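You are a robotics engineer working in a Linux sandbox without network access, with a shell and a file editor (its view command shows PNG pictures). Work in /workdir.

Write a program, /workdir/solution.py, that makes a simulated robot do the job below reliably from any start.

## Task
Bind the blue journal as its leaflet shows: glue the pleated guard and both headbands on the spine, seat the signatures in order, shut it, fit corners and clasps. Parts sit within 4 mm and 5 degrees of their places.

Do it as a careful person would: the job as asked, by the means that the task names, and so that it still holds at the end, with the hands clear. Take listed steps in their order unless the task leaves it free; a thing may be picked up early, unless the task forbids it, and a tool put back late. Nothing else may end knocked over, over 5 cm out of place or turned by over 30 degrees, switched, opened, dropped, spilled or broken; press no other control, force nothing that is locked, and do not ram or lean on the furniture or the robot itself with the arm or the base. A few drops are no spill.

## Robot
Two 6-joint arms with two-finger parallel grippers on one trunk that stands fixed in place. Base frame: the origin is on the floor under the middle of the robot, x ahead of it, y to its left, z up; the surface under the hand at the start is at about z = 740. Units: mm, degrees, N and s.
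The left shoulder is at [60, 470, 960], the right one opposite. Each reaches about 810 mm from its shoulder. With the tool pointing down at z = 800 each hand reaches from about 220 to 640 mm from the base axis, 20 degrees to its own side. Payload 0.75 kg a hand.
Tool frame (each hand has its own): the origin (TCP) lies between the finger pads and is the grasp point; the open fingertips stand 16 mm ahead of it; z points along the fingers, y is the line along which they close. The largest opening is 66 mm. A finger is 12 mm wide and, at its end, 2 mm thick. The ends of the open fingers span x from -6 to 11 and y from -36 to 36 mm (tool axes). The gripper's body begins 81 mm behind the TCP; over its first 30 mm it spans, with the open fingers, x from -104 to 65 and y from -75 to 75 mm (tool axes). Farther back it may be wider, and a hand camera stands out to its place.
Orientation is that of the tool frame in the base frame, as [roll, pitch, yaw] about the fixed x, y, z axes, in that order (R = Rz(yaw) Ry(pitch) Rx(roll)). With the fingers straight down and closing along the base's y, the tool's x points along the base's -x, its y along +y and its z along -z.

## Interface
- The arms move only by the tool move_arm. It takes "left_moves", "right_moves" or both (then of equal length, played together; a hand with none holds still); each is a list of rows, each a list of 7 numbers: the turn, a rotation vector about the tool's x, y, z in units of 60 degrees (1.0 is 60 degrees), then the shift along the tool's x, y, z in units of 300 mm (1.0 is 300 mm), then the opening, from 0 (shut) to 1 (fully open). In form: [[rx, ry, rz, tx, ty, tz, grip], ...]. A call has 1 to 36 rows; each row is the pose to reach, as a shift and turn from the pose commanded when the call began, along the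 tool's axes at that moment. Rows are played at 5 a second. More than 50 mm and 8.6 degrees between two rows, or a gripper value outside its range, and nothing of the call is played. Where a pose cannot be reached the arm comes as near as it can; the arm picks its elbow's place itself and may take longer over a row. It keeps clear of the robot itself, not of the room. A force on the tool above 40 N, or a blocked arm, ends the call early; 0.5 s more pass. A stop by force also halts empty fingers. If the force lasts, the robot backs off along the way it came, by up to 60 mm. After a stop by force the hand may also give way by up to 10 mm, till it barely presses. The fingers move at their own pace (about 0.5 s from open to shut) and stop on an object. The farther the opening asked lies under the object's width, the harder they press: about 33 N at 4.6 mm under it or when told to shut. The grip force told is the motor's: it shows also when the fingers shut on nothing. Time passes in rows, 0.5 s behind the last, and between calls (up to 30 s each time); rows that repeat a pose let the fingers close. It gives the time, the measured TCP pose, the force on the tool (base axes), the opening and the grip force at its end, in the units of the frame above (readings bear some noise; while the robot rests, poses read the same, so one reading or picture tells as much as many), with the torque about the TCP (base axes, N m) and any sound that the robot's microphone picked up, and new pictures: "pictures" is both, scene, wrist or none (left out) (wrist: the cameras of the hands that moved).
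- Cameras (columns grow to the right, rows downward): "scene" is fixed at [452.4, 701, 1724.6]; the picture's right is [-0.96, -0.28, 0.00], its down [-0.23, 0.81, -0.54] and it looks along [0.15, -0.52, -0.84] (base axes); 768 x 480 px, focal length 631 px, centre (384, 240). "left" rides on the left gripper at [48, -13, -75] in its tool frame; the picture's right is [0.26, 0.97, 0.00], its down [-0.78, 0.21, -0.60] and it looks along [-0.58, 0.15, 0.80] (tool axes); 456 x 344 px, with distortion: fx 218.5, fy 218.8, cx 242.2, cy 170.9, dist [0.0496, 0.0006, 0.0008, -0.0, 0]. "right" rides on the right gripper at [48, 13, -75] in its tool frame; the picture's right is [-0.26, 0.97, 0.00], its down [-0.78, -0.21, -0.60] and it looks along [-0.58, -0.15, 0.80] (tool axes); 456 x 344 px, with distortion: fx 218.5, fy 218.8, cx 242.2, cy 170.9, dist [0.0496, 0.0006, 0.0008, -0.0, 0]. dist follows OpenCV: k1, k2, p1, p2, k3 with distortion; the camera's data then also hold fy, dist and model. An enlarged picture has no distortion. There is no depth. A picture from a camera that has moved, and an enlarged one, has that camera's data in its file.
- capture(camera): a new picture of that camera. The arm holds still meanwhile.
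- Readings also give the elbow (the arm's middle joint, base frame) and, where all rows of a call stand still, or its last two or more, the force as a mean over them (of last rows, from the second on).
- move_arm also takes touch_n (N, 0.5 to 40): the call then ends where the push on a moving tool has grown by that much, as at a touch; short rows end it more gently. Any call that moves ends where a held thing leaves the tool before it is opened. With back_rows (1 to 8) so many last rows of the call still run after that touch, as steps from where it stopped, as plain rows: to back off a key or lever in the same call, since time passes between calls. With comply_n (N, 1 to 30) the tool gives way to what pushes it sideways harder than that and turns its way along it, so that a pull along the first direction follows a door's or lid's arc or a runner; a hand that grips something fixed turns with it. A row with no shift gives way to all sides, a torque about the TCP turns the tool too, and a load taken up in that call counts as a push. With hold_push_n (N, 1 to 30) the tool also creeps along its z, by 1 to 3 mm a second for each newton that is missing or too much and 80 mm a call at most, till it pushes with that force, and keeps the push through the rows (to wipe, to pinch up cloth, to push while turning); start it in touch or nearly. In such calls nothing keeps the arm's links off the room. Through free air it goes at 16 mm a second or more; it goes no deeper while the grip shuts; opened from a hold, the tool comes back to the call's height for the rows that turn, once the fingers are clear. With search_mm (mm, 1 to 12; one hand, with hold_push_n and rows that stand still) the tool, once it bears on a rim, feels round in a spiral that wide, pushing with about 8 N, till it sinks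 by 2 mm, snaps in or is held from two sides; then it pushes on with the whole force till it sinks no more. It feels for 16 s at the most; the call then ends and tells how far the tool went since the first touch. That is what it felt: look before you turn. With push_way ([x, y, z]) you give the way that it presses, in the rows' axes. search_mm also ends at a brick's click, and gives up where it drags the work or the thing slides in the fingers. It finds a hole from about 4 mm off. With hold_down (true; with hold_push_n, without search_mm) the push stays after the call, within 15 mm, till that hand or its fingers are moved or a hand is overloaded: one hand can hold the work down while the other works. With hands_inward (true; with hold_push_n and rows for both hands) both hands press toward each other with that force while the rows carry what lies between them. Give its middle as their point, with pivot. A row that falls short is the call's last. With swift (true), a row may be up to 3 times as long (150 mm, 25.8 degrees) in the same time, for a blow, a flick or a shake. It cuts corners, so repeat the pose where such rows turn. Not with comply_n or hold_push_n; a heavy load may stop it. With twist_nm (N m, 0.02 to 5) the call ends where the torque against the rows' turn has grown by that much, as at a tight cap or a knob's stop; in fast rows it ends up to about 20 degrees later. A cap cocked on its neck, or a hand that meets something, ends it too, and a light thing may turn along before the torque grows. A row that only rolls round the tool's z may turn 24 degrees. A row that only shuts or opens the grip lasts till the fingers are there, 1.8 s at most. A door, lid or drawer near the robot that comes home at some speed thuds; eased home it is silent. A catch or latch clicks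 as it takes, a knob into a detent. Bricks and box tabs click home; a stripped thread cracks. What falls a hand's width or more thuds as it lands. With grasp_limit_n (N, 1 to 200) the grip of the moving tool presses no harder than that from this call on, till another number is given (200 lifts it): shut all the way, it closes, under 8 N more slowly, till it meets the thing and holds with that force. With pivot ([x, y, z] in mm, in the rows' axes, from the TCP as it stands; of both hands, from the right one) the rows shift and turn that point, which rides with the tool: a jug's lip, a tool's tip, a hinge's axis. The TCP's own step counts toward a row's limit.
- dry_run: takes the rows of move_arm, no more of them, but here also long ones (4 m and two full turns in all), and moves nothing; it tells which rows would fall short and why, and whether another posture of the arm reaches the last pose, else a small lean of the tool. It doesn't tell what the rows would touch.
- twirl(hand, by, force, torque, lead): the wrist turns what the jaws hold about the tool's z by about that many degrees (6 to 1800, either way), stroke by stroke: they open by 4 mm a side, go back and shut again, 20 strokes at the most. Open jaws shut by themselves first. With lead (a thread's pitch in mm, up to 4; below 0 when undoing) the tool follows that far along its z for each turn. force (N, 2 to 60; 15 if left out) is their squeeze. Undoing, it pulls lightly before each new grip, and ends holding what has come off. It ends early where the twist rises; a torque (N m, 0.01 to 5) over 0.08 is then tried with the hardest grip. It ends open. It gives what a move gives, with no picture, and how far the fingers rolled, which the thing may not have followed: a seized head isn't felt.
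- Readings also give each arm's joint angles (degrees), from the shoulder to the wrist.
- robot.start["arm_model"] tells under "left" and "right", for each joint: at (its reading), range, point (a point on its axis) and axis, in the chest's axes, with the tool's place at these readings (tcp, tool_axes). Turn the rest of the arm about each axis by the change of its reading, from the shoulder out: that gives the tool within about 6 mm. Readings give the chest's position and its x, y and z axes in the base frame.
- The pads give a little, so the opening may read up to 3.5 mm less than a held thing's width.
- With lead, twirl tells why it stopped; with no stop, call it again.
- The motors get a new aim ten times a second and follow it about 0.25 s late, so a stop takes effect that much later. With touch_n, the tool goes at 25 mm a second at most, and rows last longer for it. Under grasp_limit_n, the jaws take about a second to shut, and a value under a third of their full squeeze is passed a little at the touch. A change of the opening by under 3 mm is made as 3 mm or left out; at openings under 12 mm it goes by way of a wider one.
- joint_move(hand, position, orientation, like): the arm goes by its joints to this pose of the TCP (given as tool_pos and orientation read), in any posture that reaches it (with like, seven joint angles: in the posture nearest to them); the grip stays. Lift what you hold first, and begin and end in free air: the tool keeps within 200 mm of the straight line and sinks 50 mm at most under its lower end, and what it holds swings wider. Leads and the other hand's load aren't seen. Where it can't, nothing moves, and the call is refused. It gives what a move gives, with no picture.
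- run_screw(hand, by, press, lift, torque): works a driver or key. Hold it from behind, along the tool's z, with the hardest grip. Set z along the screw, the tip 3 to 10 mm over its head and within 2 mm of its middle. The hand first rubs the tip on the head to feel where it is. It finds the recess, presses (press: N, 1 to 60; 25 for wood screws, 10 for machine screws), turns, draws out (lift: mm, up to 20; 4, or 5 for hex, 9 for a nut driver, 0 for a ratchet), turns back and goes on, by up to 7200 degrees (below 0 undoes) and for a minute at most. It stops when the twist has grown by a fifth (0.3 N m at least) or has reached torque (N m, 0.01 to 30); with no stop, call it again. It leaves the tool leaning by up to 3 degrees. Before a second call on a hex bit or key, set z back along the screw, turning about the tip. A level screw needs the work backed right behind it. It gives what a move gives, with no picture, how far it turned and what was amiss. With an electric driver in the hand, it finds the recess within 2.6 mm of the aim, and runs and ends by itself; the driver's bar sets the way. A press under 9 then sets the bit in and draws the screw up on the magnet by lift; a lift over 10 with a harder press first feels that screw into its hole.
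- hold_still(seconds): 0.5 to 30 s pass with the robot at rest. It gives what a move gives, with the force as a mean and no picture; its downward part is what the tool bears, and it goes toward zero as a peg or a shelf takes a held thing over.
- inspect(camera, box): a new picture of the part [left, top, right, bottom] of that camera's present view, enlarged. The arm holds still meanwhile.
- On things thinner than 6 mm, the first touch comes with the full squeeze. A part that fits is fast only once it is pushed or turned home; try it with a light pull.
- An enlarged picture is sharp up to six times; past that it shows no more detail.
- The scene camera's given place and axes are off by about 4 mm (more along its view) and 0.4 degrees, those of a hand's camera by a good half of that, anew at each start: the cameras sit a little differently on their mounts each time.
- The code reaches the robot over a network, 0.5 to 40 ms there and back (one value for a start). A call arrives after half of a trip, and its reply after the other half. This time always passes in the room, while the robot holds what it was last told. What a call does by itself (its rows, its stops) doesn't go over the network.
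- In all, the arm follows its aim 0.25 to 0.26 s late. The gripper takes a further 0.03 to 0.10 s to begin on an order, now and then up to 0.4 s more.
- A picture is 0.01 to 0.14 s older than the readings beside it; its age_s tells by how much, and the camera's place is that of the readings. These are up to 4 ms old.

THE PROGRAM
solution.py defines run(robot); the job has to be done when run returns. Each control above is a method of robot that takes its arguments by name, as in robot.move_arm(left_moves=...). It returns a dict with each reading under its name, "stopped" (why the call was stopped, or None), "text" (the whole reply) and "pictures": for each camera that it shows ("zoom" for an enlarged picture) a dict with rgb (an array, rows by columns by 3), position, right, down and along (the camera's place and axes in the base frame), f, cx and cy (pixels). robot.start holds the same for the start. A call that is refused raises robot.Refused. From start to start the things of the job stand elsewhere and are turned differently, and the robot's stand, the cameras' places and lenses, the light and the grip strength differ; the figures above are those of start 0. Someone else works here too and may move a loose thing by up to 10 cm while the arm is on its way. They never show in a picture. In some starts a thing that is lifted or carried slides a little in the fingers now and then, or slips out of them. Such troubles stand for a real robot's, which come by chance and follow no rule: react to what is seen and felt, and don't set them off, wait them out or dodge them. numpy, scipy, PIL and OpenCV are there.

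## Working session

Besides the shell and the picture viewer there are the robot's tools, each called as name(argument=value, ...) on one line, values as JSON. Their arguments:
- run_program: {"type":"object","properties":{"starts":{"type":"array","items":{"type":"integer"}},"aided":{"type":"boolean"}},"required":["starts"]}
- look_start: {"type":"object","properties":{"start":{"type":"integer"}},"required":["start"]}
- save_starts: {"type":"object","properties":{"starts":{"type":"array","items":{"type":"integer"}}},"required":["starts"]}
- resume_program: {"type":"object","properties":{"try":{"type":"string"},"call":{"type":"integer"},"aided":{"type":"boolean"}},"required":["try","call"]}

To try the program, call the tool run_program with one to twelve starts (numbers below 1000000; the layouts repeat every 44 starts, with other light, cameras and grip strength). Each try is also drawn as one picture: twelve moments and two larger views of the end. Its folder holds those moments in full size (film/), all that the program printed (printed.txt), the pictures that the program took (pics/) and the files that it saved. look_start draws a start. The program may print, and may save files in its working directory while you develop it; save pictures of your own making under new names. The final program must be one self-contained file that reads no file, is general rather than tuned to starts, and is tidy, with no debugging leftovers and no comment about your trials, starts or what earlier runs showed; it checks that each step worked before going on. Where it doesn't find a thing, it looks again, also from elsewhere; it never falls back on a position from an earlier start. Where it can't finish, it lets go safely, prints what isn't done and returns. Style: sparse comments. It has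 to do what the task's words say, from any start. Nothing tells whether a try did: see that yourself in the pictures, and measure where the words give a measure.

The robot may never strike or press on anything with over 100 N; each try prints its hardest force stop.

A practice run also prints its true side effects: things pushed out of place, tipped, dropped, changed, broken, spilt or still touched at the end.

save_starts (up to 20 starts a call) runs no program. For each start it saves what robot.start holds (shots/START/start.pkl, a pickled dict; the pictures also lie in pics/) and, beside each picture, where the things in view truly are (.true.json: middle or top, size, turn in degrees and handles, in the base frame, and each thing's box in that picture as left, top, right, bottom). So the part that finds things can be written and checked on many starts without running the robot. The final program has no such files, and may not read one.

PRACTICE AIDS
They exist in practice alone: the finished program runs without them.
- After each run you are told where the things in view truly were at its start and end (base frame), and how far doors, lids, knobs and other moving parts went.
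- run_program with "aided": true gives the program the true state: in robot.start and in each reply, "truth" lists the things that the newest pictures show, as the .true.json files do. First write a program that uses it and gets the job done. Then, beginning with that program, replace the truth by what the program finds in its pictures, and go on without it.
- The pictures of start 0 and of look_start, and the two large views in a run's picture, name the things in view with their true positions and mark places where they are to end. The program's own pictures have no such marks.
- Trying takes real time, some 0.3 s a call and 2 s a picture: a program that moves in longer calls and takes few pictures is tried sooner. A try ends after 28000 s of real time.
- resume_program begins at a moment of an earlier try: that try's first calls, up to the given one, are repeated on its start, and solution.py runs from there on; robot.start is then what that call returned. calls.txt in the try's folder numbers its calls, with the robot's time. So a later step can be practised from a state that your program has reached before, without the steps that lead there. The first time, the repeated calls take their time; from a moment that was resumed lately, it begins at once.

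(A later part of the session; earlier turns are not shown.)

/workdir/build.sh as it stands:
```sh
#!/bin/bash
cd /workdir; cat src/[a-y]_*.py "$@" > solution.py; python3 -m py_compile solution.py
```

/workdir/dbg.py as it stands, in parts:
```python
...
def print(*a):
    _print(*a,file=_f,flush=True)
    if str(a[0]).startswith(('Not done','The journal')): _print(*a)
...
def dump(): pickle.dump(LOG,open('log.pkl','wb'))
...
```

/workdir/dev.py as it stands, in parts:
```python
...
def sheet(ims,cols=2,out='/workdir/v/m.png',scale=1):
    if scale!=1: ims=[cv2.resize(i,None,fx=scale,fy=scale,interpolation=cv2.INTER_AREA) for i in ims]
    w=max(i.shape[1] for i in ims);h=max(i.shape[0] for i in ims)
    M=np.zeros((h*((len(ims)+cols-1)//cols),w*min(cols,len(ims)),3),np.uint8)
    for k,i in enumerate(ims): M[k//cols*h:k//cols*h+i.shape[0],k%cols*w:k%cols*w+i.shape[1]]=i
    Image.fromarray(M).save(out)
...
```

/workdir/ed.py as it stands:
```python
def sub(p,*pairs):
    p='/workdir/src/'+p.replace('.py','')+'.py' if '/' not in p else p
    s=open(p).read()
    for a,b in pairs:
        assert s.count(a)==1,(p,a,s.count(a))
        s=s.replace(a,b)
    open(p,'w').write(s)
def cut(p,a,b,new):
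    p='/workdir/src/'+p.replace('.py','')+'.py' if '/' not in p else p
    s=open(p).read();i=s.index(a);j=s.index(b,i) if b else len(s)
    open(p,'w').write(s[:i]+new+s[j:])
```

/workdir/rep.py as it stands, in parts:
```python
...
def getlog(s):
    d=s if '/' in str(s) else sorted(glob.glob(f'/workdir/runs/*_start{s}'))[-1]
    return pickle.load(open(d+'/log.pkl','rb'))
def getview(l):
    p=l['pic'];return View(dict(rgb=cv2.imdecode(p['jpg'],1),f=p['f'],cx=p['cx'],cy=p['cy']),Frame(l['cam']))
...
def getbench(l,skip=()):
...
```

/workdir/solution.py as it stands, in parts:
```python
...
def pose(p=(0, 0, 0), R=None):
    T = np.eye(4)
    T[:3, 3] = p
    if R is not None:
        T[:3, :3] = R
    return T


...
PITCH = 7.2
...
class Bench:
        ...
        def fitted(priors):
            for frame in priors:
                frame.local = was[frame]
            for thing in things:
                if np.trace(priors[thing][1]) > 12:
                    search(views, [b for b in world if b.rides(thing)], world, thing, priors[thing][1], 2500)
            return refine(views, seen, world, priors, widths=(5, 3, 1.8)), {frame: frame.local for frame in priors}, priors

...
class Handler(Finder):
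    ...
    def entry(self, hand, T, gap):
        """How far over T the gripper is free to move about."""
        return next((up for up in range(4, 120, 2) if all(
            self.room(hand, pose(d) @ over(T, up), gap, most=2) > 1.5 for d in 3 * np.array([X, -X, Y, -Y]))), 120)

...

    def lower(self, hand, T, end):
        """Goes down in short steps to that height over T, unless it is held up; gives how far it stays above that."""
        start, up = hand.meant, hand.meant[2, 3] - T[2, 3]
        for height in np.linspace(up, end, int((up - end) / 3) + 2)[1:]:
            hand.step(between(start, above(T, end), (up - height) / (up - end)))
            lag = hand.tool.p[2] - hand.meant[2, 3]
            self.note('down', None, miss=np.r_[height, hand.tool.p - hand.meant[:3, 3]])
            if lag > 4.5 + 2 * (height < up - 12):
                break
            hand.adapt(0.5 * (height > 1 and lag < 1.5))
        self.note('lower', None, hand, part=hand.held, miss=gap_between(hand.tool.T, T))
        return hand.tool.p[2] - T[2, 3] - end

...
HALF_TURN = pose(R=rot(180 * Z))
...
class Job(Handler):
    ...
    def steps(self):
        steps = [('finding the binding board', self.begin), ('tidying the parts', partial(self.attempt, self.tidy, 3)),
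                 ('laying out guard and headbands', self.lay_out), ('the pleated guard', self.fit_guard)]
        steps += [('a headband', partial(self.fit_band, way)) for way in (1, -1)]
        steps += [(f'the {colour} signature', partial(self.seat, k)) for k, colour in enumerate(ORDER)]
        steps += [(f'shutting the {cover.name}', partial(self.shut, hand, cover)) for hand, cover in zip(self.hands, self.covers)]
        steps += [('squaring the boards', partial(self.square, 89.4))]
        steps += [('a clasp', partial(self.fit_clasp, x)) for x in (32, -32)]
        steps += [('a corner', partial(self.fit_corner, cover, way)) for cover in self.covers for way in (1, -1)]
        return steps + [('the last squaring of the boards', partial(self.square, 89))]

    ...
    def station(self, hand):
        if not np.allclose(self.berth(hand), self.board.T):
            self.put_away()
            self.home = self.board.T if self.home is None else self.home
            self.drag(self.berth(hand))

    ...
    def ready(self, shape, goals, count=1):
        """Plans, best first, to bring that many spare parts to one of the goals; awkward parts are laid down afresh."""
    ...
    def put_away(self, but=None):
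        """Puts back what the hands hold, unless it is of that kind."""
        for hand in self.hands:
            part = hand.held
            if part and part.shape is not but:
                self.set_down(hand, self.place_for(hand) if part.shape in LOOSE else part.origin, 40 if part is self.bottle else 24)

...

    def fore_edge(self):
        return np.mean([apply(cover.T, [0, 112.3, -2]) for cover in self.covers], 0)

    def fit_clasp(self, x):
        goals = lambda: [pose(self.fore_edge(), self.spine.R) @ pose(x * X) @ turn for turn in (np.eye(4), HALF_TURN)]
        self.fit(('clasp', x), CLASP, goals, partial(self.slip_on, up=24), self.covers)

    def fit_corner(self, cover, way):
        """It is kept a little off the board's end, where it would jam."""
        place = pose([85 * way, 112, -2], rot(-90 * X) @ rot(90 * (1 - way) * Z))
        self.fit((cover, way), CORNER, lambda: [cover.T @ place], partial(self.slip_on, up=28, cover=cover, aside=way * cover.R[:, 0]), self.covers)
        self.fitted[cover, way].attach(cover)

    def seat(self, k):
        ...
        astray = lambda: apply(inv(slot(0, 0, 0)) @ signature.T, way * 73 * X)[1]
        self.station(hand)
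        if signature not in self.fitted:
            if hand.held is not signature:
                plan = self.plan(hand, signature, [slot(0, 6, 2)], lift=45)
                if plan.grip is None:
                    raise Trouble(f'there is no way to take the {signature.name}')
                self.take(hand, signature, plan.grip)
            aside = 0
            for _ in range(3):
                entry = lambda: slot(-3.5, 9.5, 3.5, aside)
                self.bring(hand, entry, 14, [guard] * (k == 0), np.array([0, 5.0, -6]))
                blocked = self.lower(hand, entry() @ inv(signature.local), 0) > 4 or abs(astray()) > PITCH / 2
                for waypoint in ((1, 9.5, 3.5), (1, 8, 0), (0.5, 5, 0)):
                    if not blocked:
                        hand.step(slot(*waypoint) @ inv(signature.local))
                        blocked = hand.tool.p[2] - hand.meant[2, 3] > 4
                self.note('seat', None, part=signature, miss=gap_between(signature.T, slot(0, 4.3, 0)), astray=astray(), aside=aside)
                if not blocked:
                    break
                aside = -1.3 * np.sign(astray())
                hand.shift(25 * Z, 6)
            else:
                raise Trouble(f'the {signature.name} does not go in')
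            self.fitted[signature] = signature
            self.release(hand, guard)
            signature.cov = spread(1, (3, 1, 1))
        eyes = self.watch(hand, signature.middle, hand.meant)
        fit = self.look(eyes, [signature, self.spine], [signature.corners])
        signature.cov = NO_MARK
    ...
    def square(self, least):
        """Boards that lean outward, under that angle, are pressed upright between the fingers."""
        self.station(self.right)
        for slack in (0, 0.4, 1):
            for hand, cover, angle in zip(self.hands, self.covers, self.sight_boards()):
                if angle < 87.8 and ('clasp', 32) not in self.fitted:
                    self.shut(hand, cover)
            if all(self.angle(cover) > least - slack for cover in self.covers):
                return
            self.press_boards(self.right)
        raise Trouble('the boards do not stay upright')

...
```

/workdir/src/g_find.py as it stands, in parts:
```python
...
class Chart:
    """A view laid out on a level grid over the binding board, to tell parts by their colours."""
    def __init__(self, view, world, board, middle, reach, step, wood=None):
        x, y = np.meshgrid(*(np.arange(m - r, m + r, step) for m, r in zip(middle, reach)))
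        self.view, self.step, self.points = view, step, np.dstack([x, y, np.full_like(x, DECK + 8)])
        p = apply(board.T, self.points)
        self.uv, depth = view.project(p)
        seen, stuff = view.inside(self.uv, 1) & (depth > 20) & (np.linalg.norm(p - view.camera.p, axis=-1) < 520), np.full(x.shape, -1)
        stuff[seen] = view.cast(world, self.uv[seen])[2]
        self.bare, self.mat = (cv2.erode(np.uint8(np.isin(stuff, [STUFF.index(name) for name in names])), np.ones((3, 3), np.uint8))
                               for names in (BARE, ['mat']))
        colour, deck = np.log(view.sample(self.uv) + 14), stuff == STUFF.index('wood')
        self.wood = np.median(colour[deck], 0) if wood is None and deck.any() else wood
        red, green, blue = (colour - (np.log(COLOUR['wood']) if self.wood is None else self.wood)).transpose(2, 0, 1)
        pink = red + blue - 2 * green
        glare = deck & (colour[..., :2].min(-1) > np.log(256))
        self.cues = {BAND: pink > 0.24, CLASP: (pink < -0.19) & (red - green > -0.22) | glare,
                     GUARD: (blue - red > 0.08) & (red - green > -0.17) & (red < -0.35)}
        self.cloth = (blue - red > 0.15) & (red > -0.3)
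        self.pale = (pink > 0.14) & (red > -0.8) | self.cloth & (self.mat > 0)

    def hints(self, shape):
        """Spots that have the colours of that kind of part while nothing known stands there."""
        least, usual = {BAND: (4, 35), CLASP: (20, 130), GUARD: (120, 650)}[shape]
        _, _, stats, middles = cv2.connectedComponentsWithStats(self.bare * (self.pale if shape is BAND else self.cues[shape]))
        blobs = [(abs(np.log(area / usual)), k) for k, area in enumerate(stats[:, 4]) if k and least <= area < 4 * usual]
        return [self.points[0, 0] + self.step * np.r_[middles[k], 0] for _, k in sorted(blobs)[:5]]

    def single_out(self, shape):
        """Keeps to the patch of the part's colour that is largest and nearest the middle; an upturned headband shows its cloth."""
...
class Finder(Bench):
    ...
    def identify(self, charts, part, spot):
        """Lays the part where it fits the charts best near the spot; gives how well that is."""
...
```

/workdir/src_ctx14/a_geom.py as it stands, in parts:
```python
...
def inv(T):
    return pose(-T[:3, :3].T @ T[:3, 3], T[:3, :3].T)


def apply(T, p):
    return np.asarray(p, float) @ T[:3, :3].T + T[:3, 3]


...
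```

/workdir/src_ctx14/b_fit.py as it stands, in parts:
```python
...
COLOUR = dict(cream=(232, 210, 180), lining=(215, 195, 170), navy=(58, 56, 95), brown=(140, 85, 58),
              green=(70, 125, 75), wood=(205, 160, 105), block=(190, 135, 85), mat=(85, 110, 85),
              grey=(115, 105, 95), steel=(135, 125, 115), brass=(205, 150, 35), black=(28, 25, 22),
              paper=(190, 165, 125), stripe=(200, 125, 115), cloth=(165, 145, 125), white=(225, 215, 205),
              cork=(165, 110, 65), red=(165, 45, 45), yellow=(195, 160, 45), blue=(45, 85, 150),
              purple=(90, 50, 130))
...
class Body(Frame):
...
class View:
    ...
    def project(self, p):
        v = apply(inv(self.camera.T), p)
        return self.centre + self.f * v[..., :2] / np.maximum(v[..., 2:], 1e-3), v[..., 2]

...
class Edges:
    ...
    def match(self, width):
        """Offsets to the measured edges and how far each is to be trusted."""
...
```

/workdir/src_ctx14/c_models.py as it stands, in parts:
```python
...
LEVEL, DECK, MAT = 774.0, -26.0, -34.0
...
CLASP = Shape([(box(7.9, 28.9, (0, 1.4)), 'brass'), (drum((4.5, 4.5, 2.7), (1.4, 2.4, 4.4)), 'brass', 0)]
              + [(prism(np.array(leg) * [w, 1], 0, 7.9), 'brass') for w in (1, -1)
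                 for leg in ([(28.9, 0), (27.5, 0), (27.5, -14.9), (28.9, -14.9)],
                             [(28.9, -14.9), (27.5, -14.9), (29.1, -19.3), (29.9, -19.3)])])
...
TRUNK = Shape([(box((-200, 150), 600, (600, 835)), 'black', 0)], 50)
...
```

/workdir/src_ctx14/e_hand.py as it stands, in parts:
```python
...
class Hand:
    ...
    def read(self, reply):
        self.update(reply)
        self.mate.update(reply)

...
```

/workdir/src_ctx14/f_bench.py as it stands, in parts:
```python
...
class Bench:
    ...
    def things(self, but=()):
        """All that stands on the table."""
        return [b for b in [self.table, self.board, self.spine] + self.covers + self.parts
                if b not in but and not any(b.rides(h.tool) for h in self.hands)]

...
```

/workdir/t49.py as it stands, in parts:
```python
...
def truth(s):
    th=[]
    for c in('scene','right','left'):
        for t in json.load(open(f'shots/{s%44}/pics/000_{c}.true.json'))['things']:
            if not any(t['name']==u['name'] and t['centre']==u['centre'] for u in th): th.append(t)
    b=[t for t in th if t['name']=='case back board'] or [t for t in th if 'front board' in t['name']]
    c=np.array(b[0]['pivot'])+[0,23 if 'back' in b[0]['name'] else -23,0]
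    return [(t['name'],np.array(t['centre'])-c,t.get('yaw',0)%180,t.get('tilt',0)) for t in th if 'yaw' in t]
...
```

```bash
cd /workdir && mkdir -p src_ctx15 && cp src/* src_ctx15/ && cat > e20.py <<'EOF'
from ed import *
sub('g_find',("""        glare = deck & (colour[..., :2].min(-1) > np.log(256))
""","""        around = np.log(cv2.medianBlur(np.uint8(np.exp(colour[..., 2]) - 14), 2 * int(30 / step) + 1) + 14.0)
        glare = deck & (colour[..., :2].min(-1) > np.log(256)) & (colour[..., 2] > around + 0.1)
"""))
EOF
python3 e20.py; python3 t90.py 053,054,057,064,065,069
cat > t91.py <<'EOF'
exec(open('t90.py').read().split("def job")[0])
ims=[]
for a in sys.argv[1].split(','):
    d,k=a.split(':');l=getlog('runs/'+d)[int(k)];b=getbench(l);W=[x for x in b.W if x.name!='clasp'];v=getview(l)
    C=Chart(v,W+[Body('t',TRUNK)],b.board,(30,-15),(260,455),3);im=cv2.resize(v.rgb,None,fx=1.5,fy=1.5)
    for u in C.uv[(C.cues[CLASP]*C.bare)>0]*1.5: cv2.circle(im,(int(u[0]),int(u[1])),0,(255,0,255),-1)
    for h in C.hints(CLASP): cv2.circle(im,tuple(int(x*1.5) for x in v.project(apply(b.board.T,h)[None])[0][0]),9,(255,0,0),1)
    ims.append(im)
sheet(ims,2)
EOF
python3 t91.py 069_start1103:12,069_start1103:2,053_start113:7,053_start103:10
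```

```text
112 views 119 clasps; off >15: 31 >30: 14 false hints 74
053_start103:2 [99]; 053_start103:10 [99 99]; 053_start104:10 [16.  3.]; 053_start113:2 [99]; 053_start113:7 [99 99]; 053_start90:7 [52. 14.]; 053_start91:10 [17. 14.]; 053_start94:6 [50.  5.]; 053_start98:8 [16.  2.]; 054_start101:11 [20.  2.]; 054_start107:10 [16.  3.]; 054_start111:8 [49.  5.]; 054_start111:12 [27. 13.]; 054_start113:2 [99]; 054_start94:6 [50.  5.]; 054_start98:8 [14. 16.]; 057_start133:10 [15. 14.]; 057_start149:9 [24.  2.]; 057_start156:8 [19. 19.]; 057_start160:8 [17.  2.]; 069_start1101:10 [16. 16.]; 069_start1102:7 [14. 17.]; 069_start1103:12 [18. 60.]; 069_start1106:6 [56. 21.]; 069_start1111:8 [52. 13.];Traceback (most recent call last):
  File "/workdir/t91.py", line 1, in <module>
    exec(open('t90.py').read().split("def job")[0])
    ~~~~^^^^^^^^^^^^^^^^^^^^^^^^^^^^^^^^^^^^^^^^^^^
  File "<string>", line 2
    exec(open('t49.py').read().split("
                                     ^
SyntaxError: unterminated string literal (detected at line 2)
```

View /workdir/v/m.png

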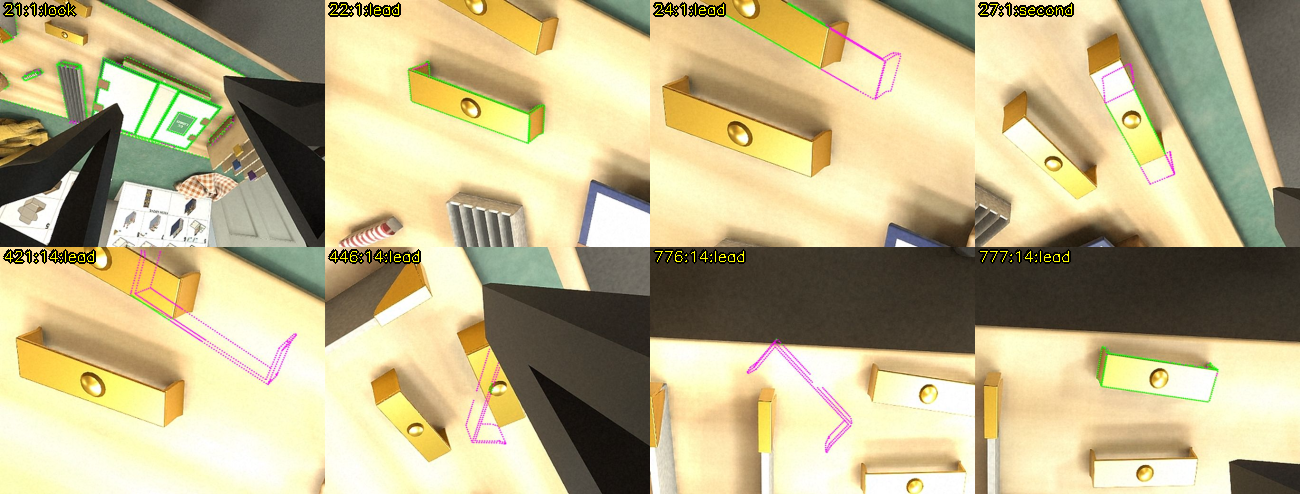

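```bash
cd /workdir && sed -i '1s/.*/exec(open("rep.py").read())/' t91.py && python3 t91.py 069_start1103:12,069_start1103:2,053_start113:7,053_start103:10
```

```text
(no output)
```

View /workdir/v/m.png

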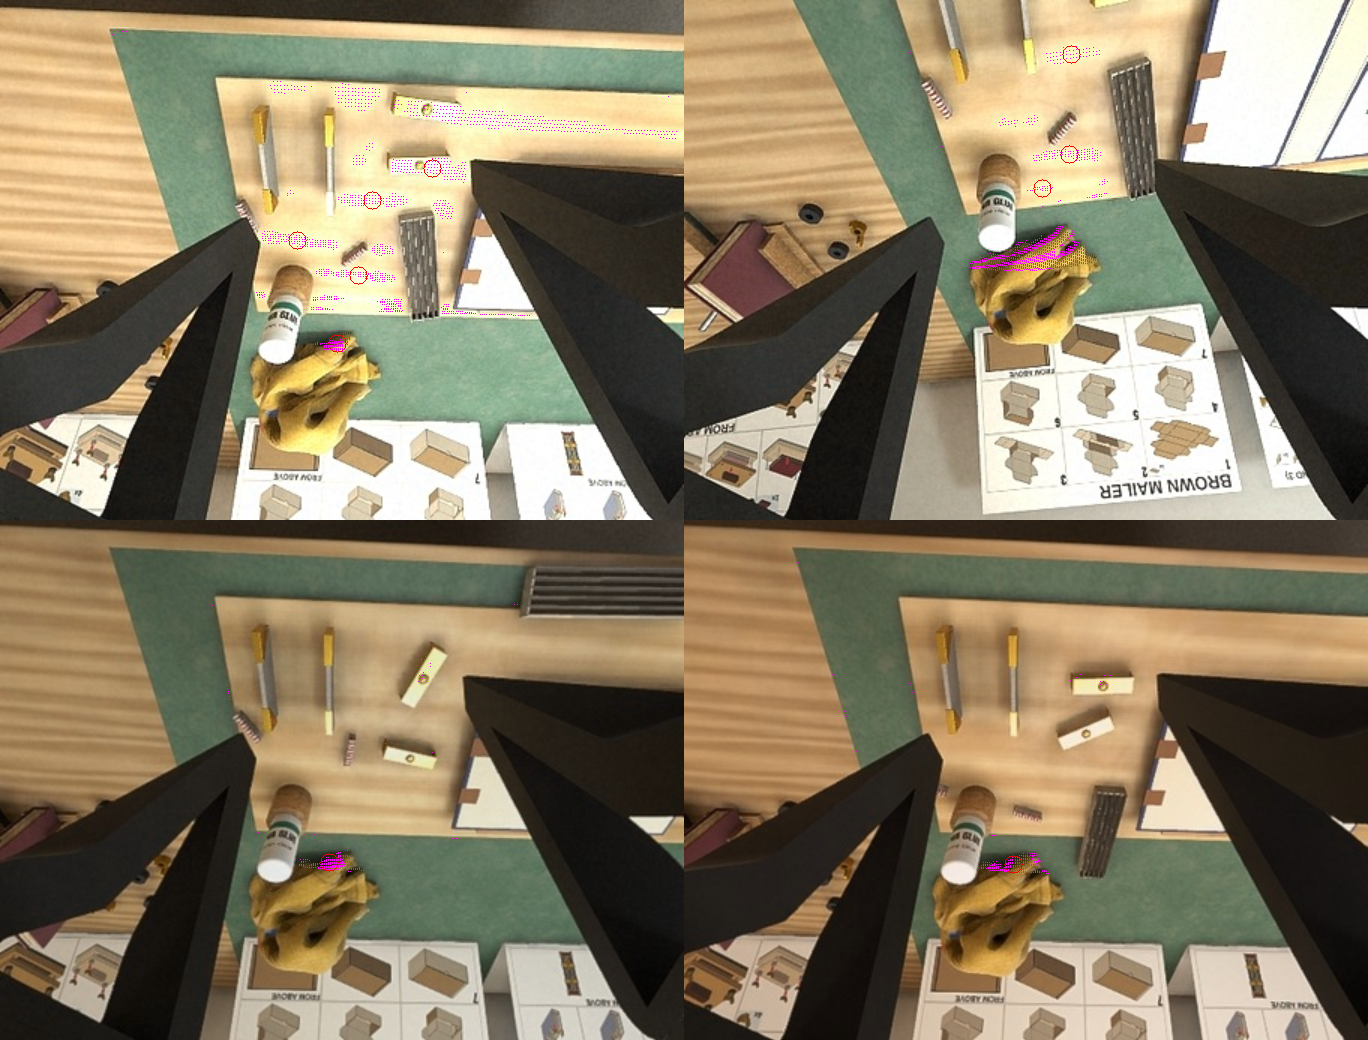

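```bash
cd /workdir && cat > e21.py <<'EOF'
from ed import *
sub('g_find',("""        around = np.log(cv2.medianBlur(np.uint8(np.exp(colour[..., 2]) - 14), 2 * int(30 / step) + 1) + 14.0)
        glare = deck & (colour[..., :2].min(-1) > np.log(256)) & (colour[..., 2] > around + 0.1)
""","""        brighter = colour - np.log(cv2.medianBlur(np.uint8(np.exp(colour) - 14), 2 * int(30 / step) + 1) + 14.0)
        glare = deck & (brighter > [-0.02, 0.03, 0.22]).all(-1)
"""))
EOF
python3 e21.py; python3 t90.py 053,054,057,064,065,069; python3 t91.py 069_start1103:12,069_start1106:6,053_start113:7,053_start94:6
```

```text
112 views 119 clasps; off >15: 16 >30: 11 false hints 363
053_start103:14 [20.  6.]; 053_start90:7 [48.  2.]; 053_start91:10 [47.  7.]; 054_start101:11 [48.  3.]; 054_start101:22 [30.]; 054_start111:15 [89.]; 057_start149:2 [15.]; 057_start149:9 [99.  1.]; 057_start153:6 [49.  1.]; 057_start156:8 [19.  3.]; 057_start160:8 [21.  3.]; 069_start1103:12 [90. 67.]; 069_start1105:8 [49.  2.]; 069_start1106:6 [48.  2.]; 069_start1111:12 [17. 12.];
```

View /workdir/v/m.png

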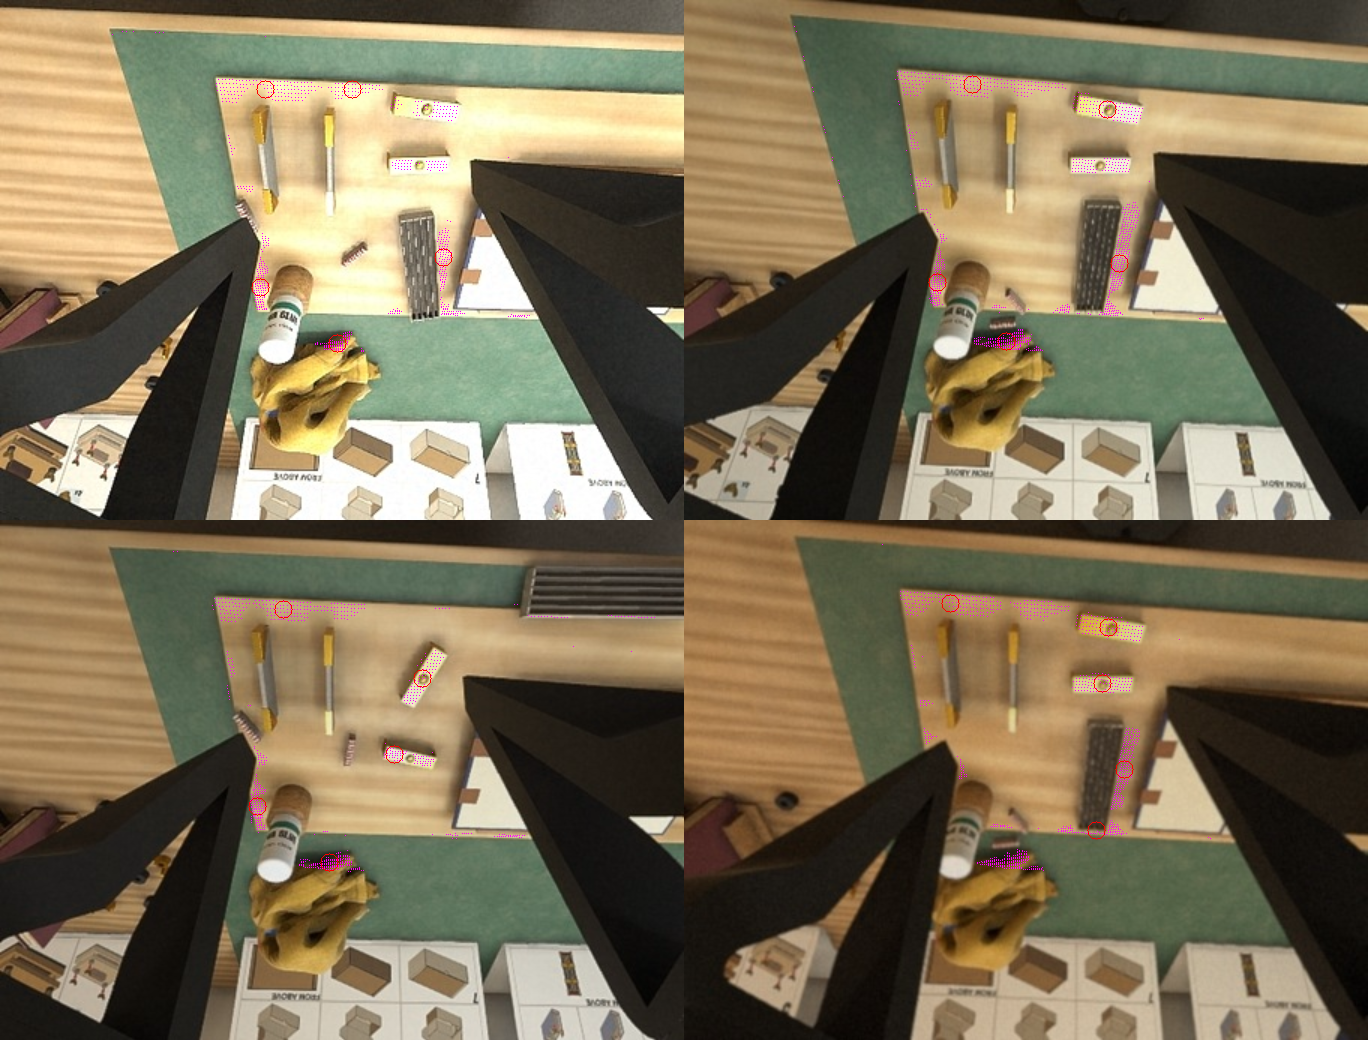

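```bash
cd /workdir && cat > e22.py <<'EOF'
from ed import *
sub('g_find',("""        red, green, blue = (colour - (np.log(COLOUR['wood']) if self.wood is None else self.wood)).transpose(2, 0, 1)
""","""        wood = np.log(COLOUR['wood']) if self.wood is None else self.wood
        red, green, blue = (colour - wood).transpose(2, 0, 1)
"""),("""        brighter = colour - np.log(cv2.medianBlur(np.uint8(np.exp(colour) - 14), 2 * int(30 / step) + 1) + 14.0)
        glare = deck & (brighter > [-0.02, 0.03, 0.22]).all(-1)
""","""        around = cv2.medianBlur(np.uint8(45 * np.maximum(colour * deck[..., None], wood)), 2 * int(30 / step) + 1) / 45
        glare = deck & (colour > around + [-0.02, 0.03, 0.23]).all(-1)
"""))
EOF
python3 e22.py; python3 t90.py 053,054,057,064,065,069; python3 t91.py 069_start1103:12,069_start1106:6,053_start113:7,053_start94:6
```

```text
112 views 119 clasps; off >15: 6 >30: 0 false hints 75
053_start90:7 [15.  2.]; 053_start91:10 [15.  9.]; 057_start160:8 [21.  3.]; 069_start1103:12 [15. 20.]; 069_start1105:8 [16.  2.]; 069_start1111:12 [16. 12.];
```

```bash
cd /workdir && cat > t92.py <<'EOF'
# replay identify on logged clasp leads made before anything is moved
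exec(open('t49.py').read().split("def "+"job")[0])
import os
def job(d):
    s=int(d.split('start')[1])
    if s%44>31 or not os.path.exists(d+'/log.pkl'): return []
    L=getlog(d);TR=truth(s);out=[];leads=[]
    for line in open(d+'/log.txt'):
        if line.startswith('== 2') or ' take ' in line: break
        m=re.match(r'\s+(lead|second) (\d+) ([\d.]+) \[.*?\] (\D+) \[(.*?)\]',line)
        if not m or m[4]!='clasp': continue
        l=L[int(m[2])];b=getbench(l);sh=CLASP;W=b.W;arms=[x for x in W if x.name in('finger','palm','arm')]
        b.hands=[];b.parts=[x for x in W[5:] if x not in arms];v=getview(l);v.blinds=arms+[Body('t',TRUNK)];V=[(v,l['spot'])]
        if m[1]=='lead': leads.append(V[0])
        else: V=[min(leads[::-1],key=lambda x:np.linalg.norm(x[1][:2]-l['spot'][:2])//25)]+V
        w=L[max(k for k in range(int(m[2])) if L[k]['name'].endswith('look') and (m[1]=='lead' or L[k+1]['name'].endswith('lead')))];wb=getbench(w);wood=Chart(getview(w),wb.W,wb.board,(30,-15),(260,455),6).wood
        r=sh.radius+14;C=[]
        for x,spot in V:
            level=spot+(spot-apply(inv(b.board.T),x.camera.p))*(spot[2]-DECK-8)/(x.camera.p[2]-LEVEL-spot[2])
            C.append(Chart(x,b.things()+x.blinds,b.board,level,(r,r),r/36,wood).single_out(sh))
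        p=Body(m[4],sh,parent=b.board);t0=time.time();sc=b.identify(C,p,l['spot']);mid=apply(p.local,sh.middle)
        err=lambda mid:min(np.linalg.norm(t[1]-mid) for t in TR if 'clasp' in t[0])
        out.append((d[5:],m[1][:3]+m[2],float(m[3]),err(np.array(m[5].split(),float)),sc,err(mid),time.time()-t0))
    return out
if __name__=='__main__':
    R=sum(Pool(2).map(job,sorted(sum([glob.glob(f'runs/{r}_start*') for r in sys.argv[1].split(',')],[]))),[]);pickle.dump(R,open('/tmp/t92.pkl','wb'))
    A=np.array([r[2:] for r in R]);print(len(R),'leads',A[:,4].mean().round(1),'s')
    for n,(s,e) in (('logged',A[:,:2].T),('now',A[:,2:4].T)):
        print(n,'right&sure',((s>.63)&(e<4)).sum(),'right&>.47',((s>.47)&(e<4)).sum(),'right',(e<4).sum(),'wrong&>.4',((s>.4)&(e>=4)).sum(),'wrong&>.47',((s>.47)&(e>=4)).sum(),'wrong&sure',((s>.63)&(e>=4)).sum())
    for r in R:
        if (r[4]>.47 and r[5]>=4) or (r[3]<4 and (r[5]>=4 or r[4]<r[2]-.1)): print(r[0],r[1],*np.round(r[2:6],2))
EOF
time python3 t92.py 053,054,057,064,065,069
```

```text
174 leads 1.9 s
logged right&sure 99 right&>.47 108 right 108 wrong&>.4 8 wrong&>.47 3 wrong&sure 0
now right&sure 113 right&>.47 118 right 118 wrong&>.4 5 wrong&>.47 0 wrong&sure 0
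real	3m11.183s
user	6m9.031s
sys	0m1.228s
```

```bash
cd /workdir && cat > e23.py <<'EOF'
from ed import *
sub('i_job',("""        steps += [('squaring the boards', partial(self.square, 89.4))]
""",""),
("""    def fit_clasp(self, x):
        goals = lambda: [pose(self.fore_edge(), self.spine.R) @ pose(x * X) @ turn for turn in (np.eye(4), HALF_TURN)]
""","""    def fit_clasp(self, x):
        \"\"\"Unclasped boards slowly sink outward, so they are squared when the first clasp lies ready.\"\"\"
        goals = lambda: [pose(self.fore_edge(), self.spine.R) @ pose(x * X) @ turn for turn in (np.eye(4), HALF_TURN)]
        if not self.bound():
            self.station(self.right)
            self.put_away()
            self.ready(CLASP, goals())
            self.square(89.4)
"""),
("""    def fore_edge(self):
""","""    def bound(self):
        \"\"\"Whether a clasp holds the boards.\"\"\"
        return any(part.shape is CLASP for part in self.fitted.values())

    def fore_edge(self):
"""),
("""angle < 87.8 and ('clasp', 32) not in self.fitted:""","""angle < 87.8 and not self.bound():"""),
("""        If it lands on a fold, the next try keeps a little away from that side.\"\"\"""",
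 """        It is pushed on where it rubs inside the pleat; if it lands on a fold, the next try is a little to one side.\"\"\""""),
("""            aside = 0
            for _ in range(3):
""","""            for aside in (-0.6, -1.5, 0.8):
"""),
("""                blocked = self.lower(hand, entry() @ inv(signature.local), 0) > 4 or abs(astray()) > PITCH / 2
""","""                for end in (0, -4):
                    short = self.lower(hand, entry() @ inv(signature.local), end, 7.5) + end
                    if not 4 < short < 7.5:
                        break
                blocked = short > 4 or abs(astray()) > PITCH / 2
"""),
("""                aside = -1.3 * np.sign(astray())
""",""))
sub('h_grasp',("def lower(self, hand, T, end):","def lower(self, hand, T, end, most_lag=4.5):"),("if lag > 4.5 + 2 * (height < up - 12):","if lag > most_lag + 2 * (height < up - 12):"))
EOF
python3 e23.py && ./build.sh dbg.py; grep -n "TAG\|'13'" t70.py | head; python3 -c "import ast;ast.parse(open('solution.py').read())"
```

```text
(no output)
```

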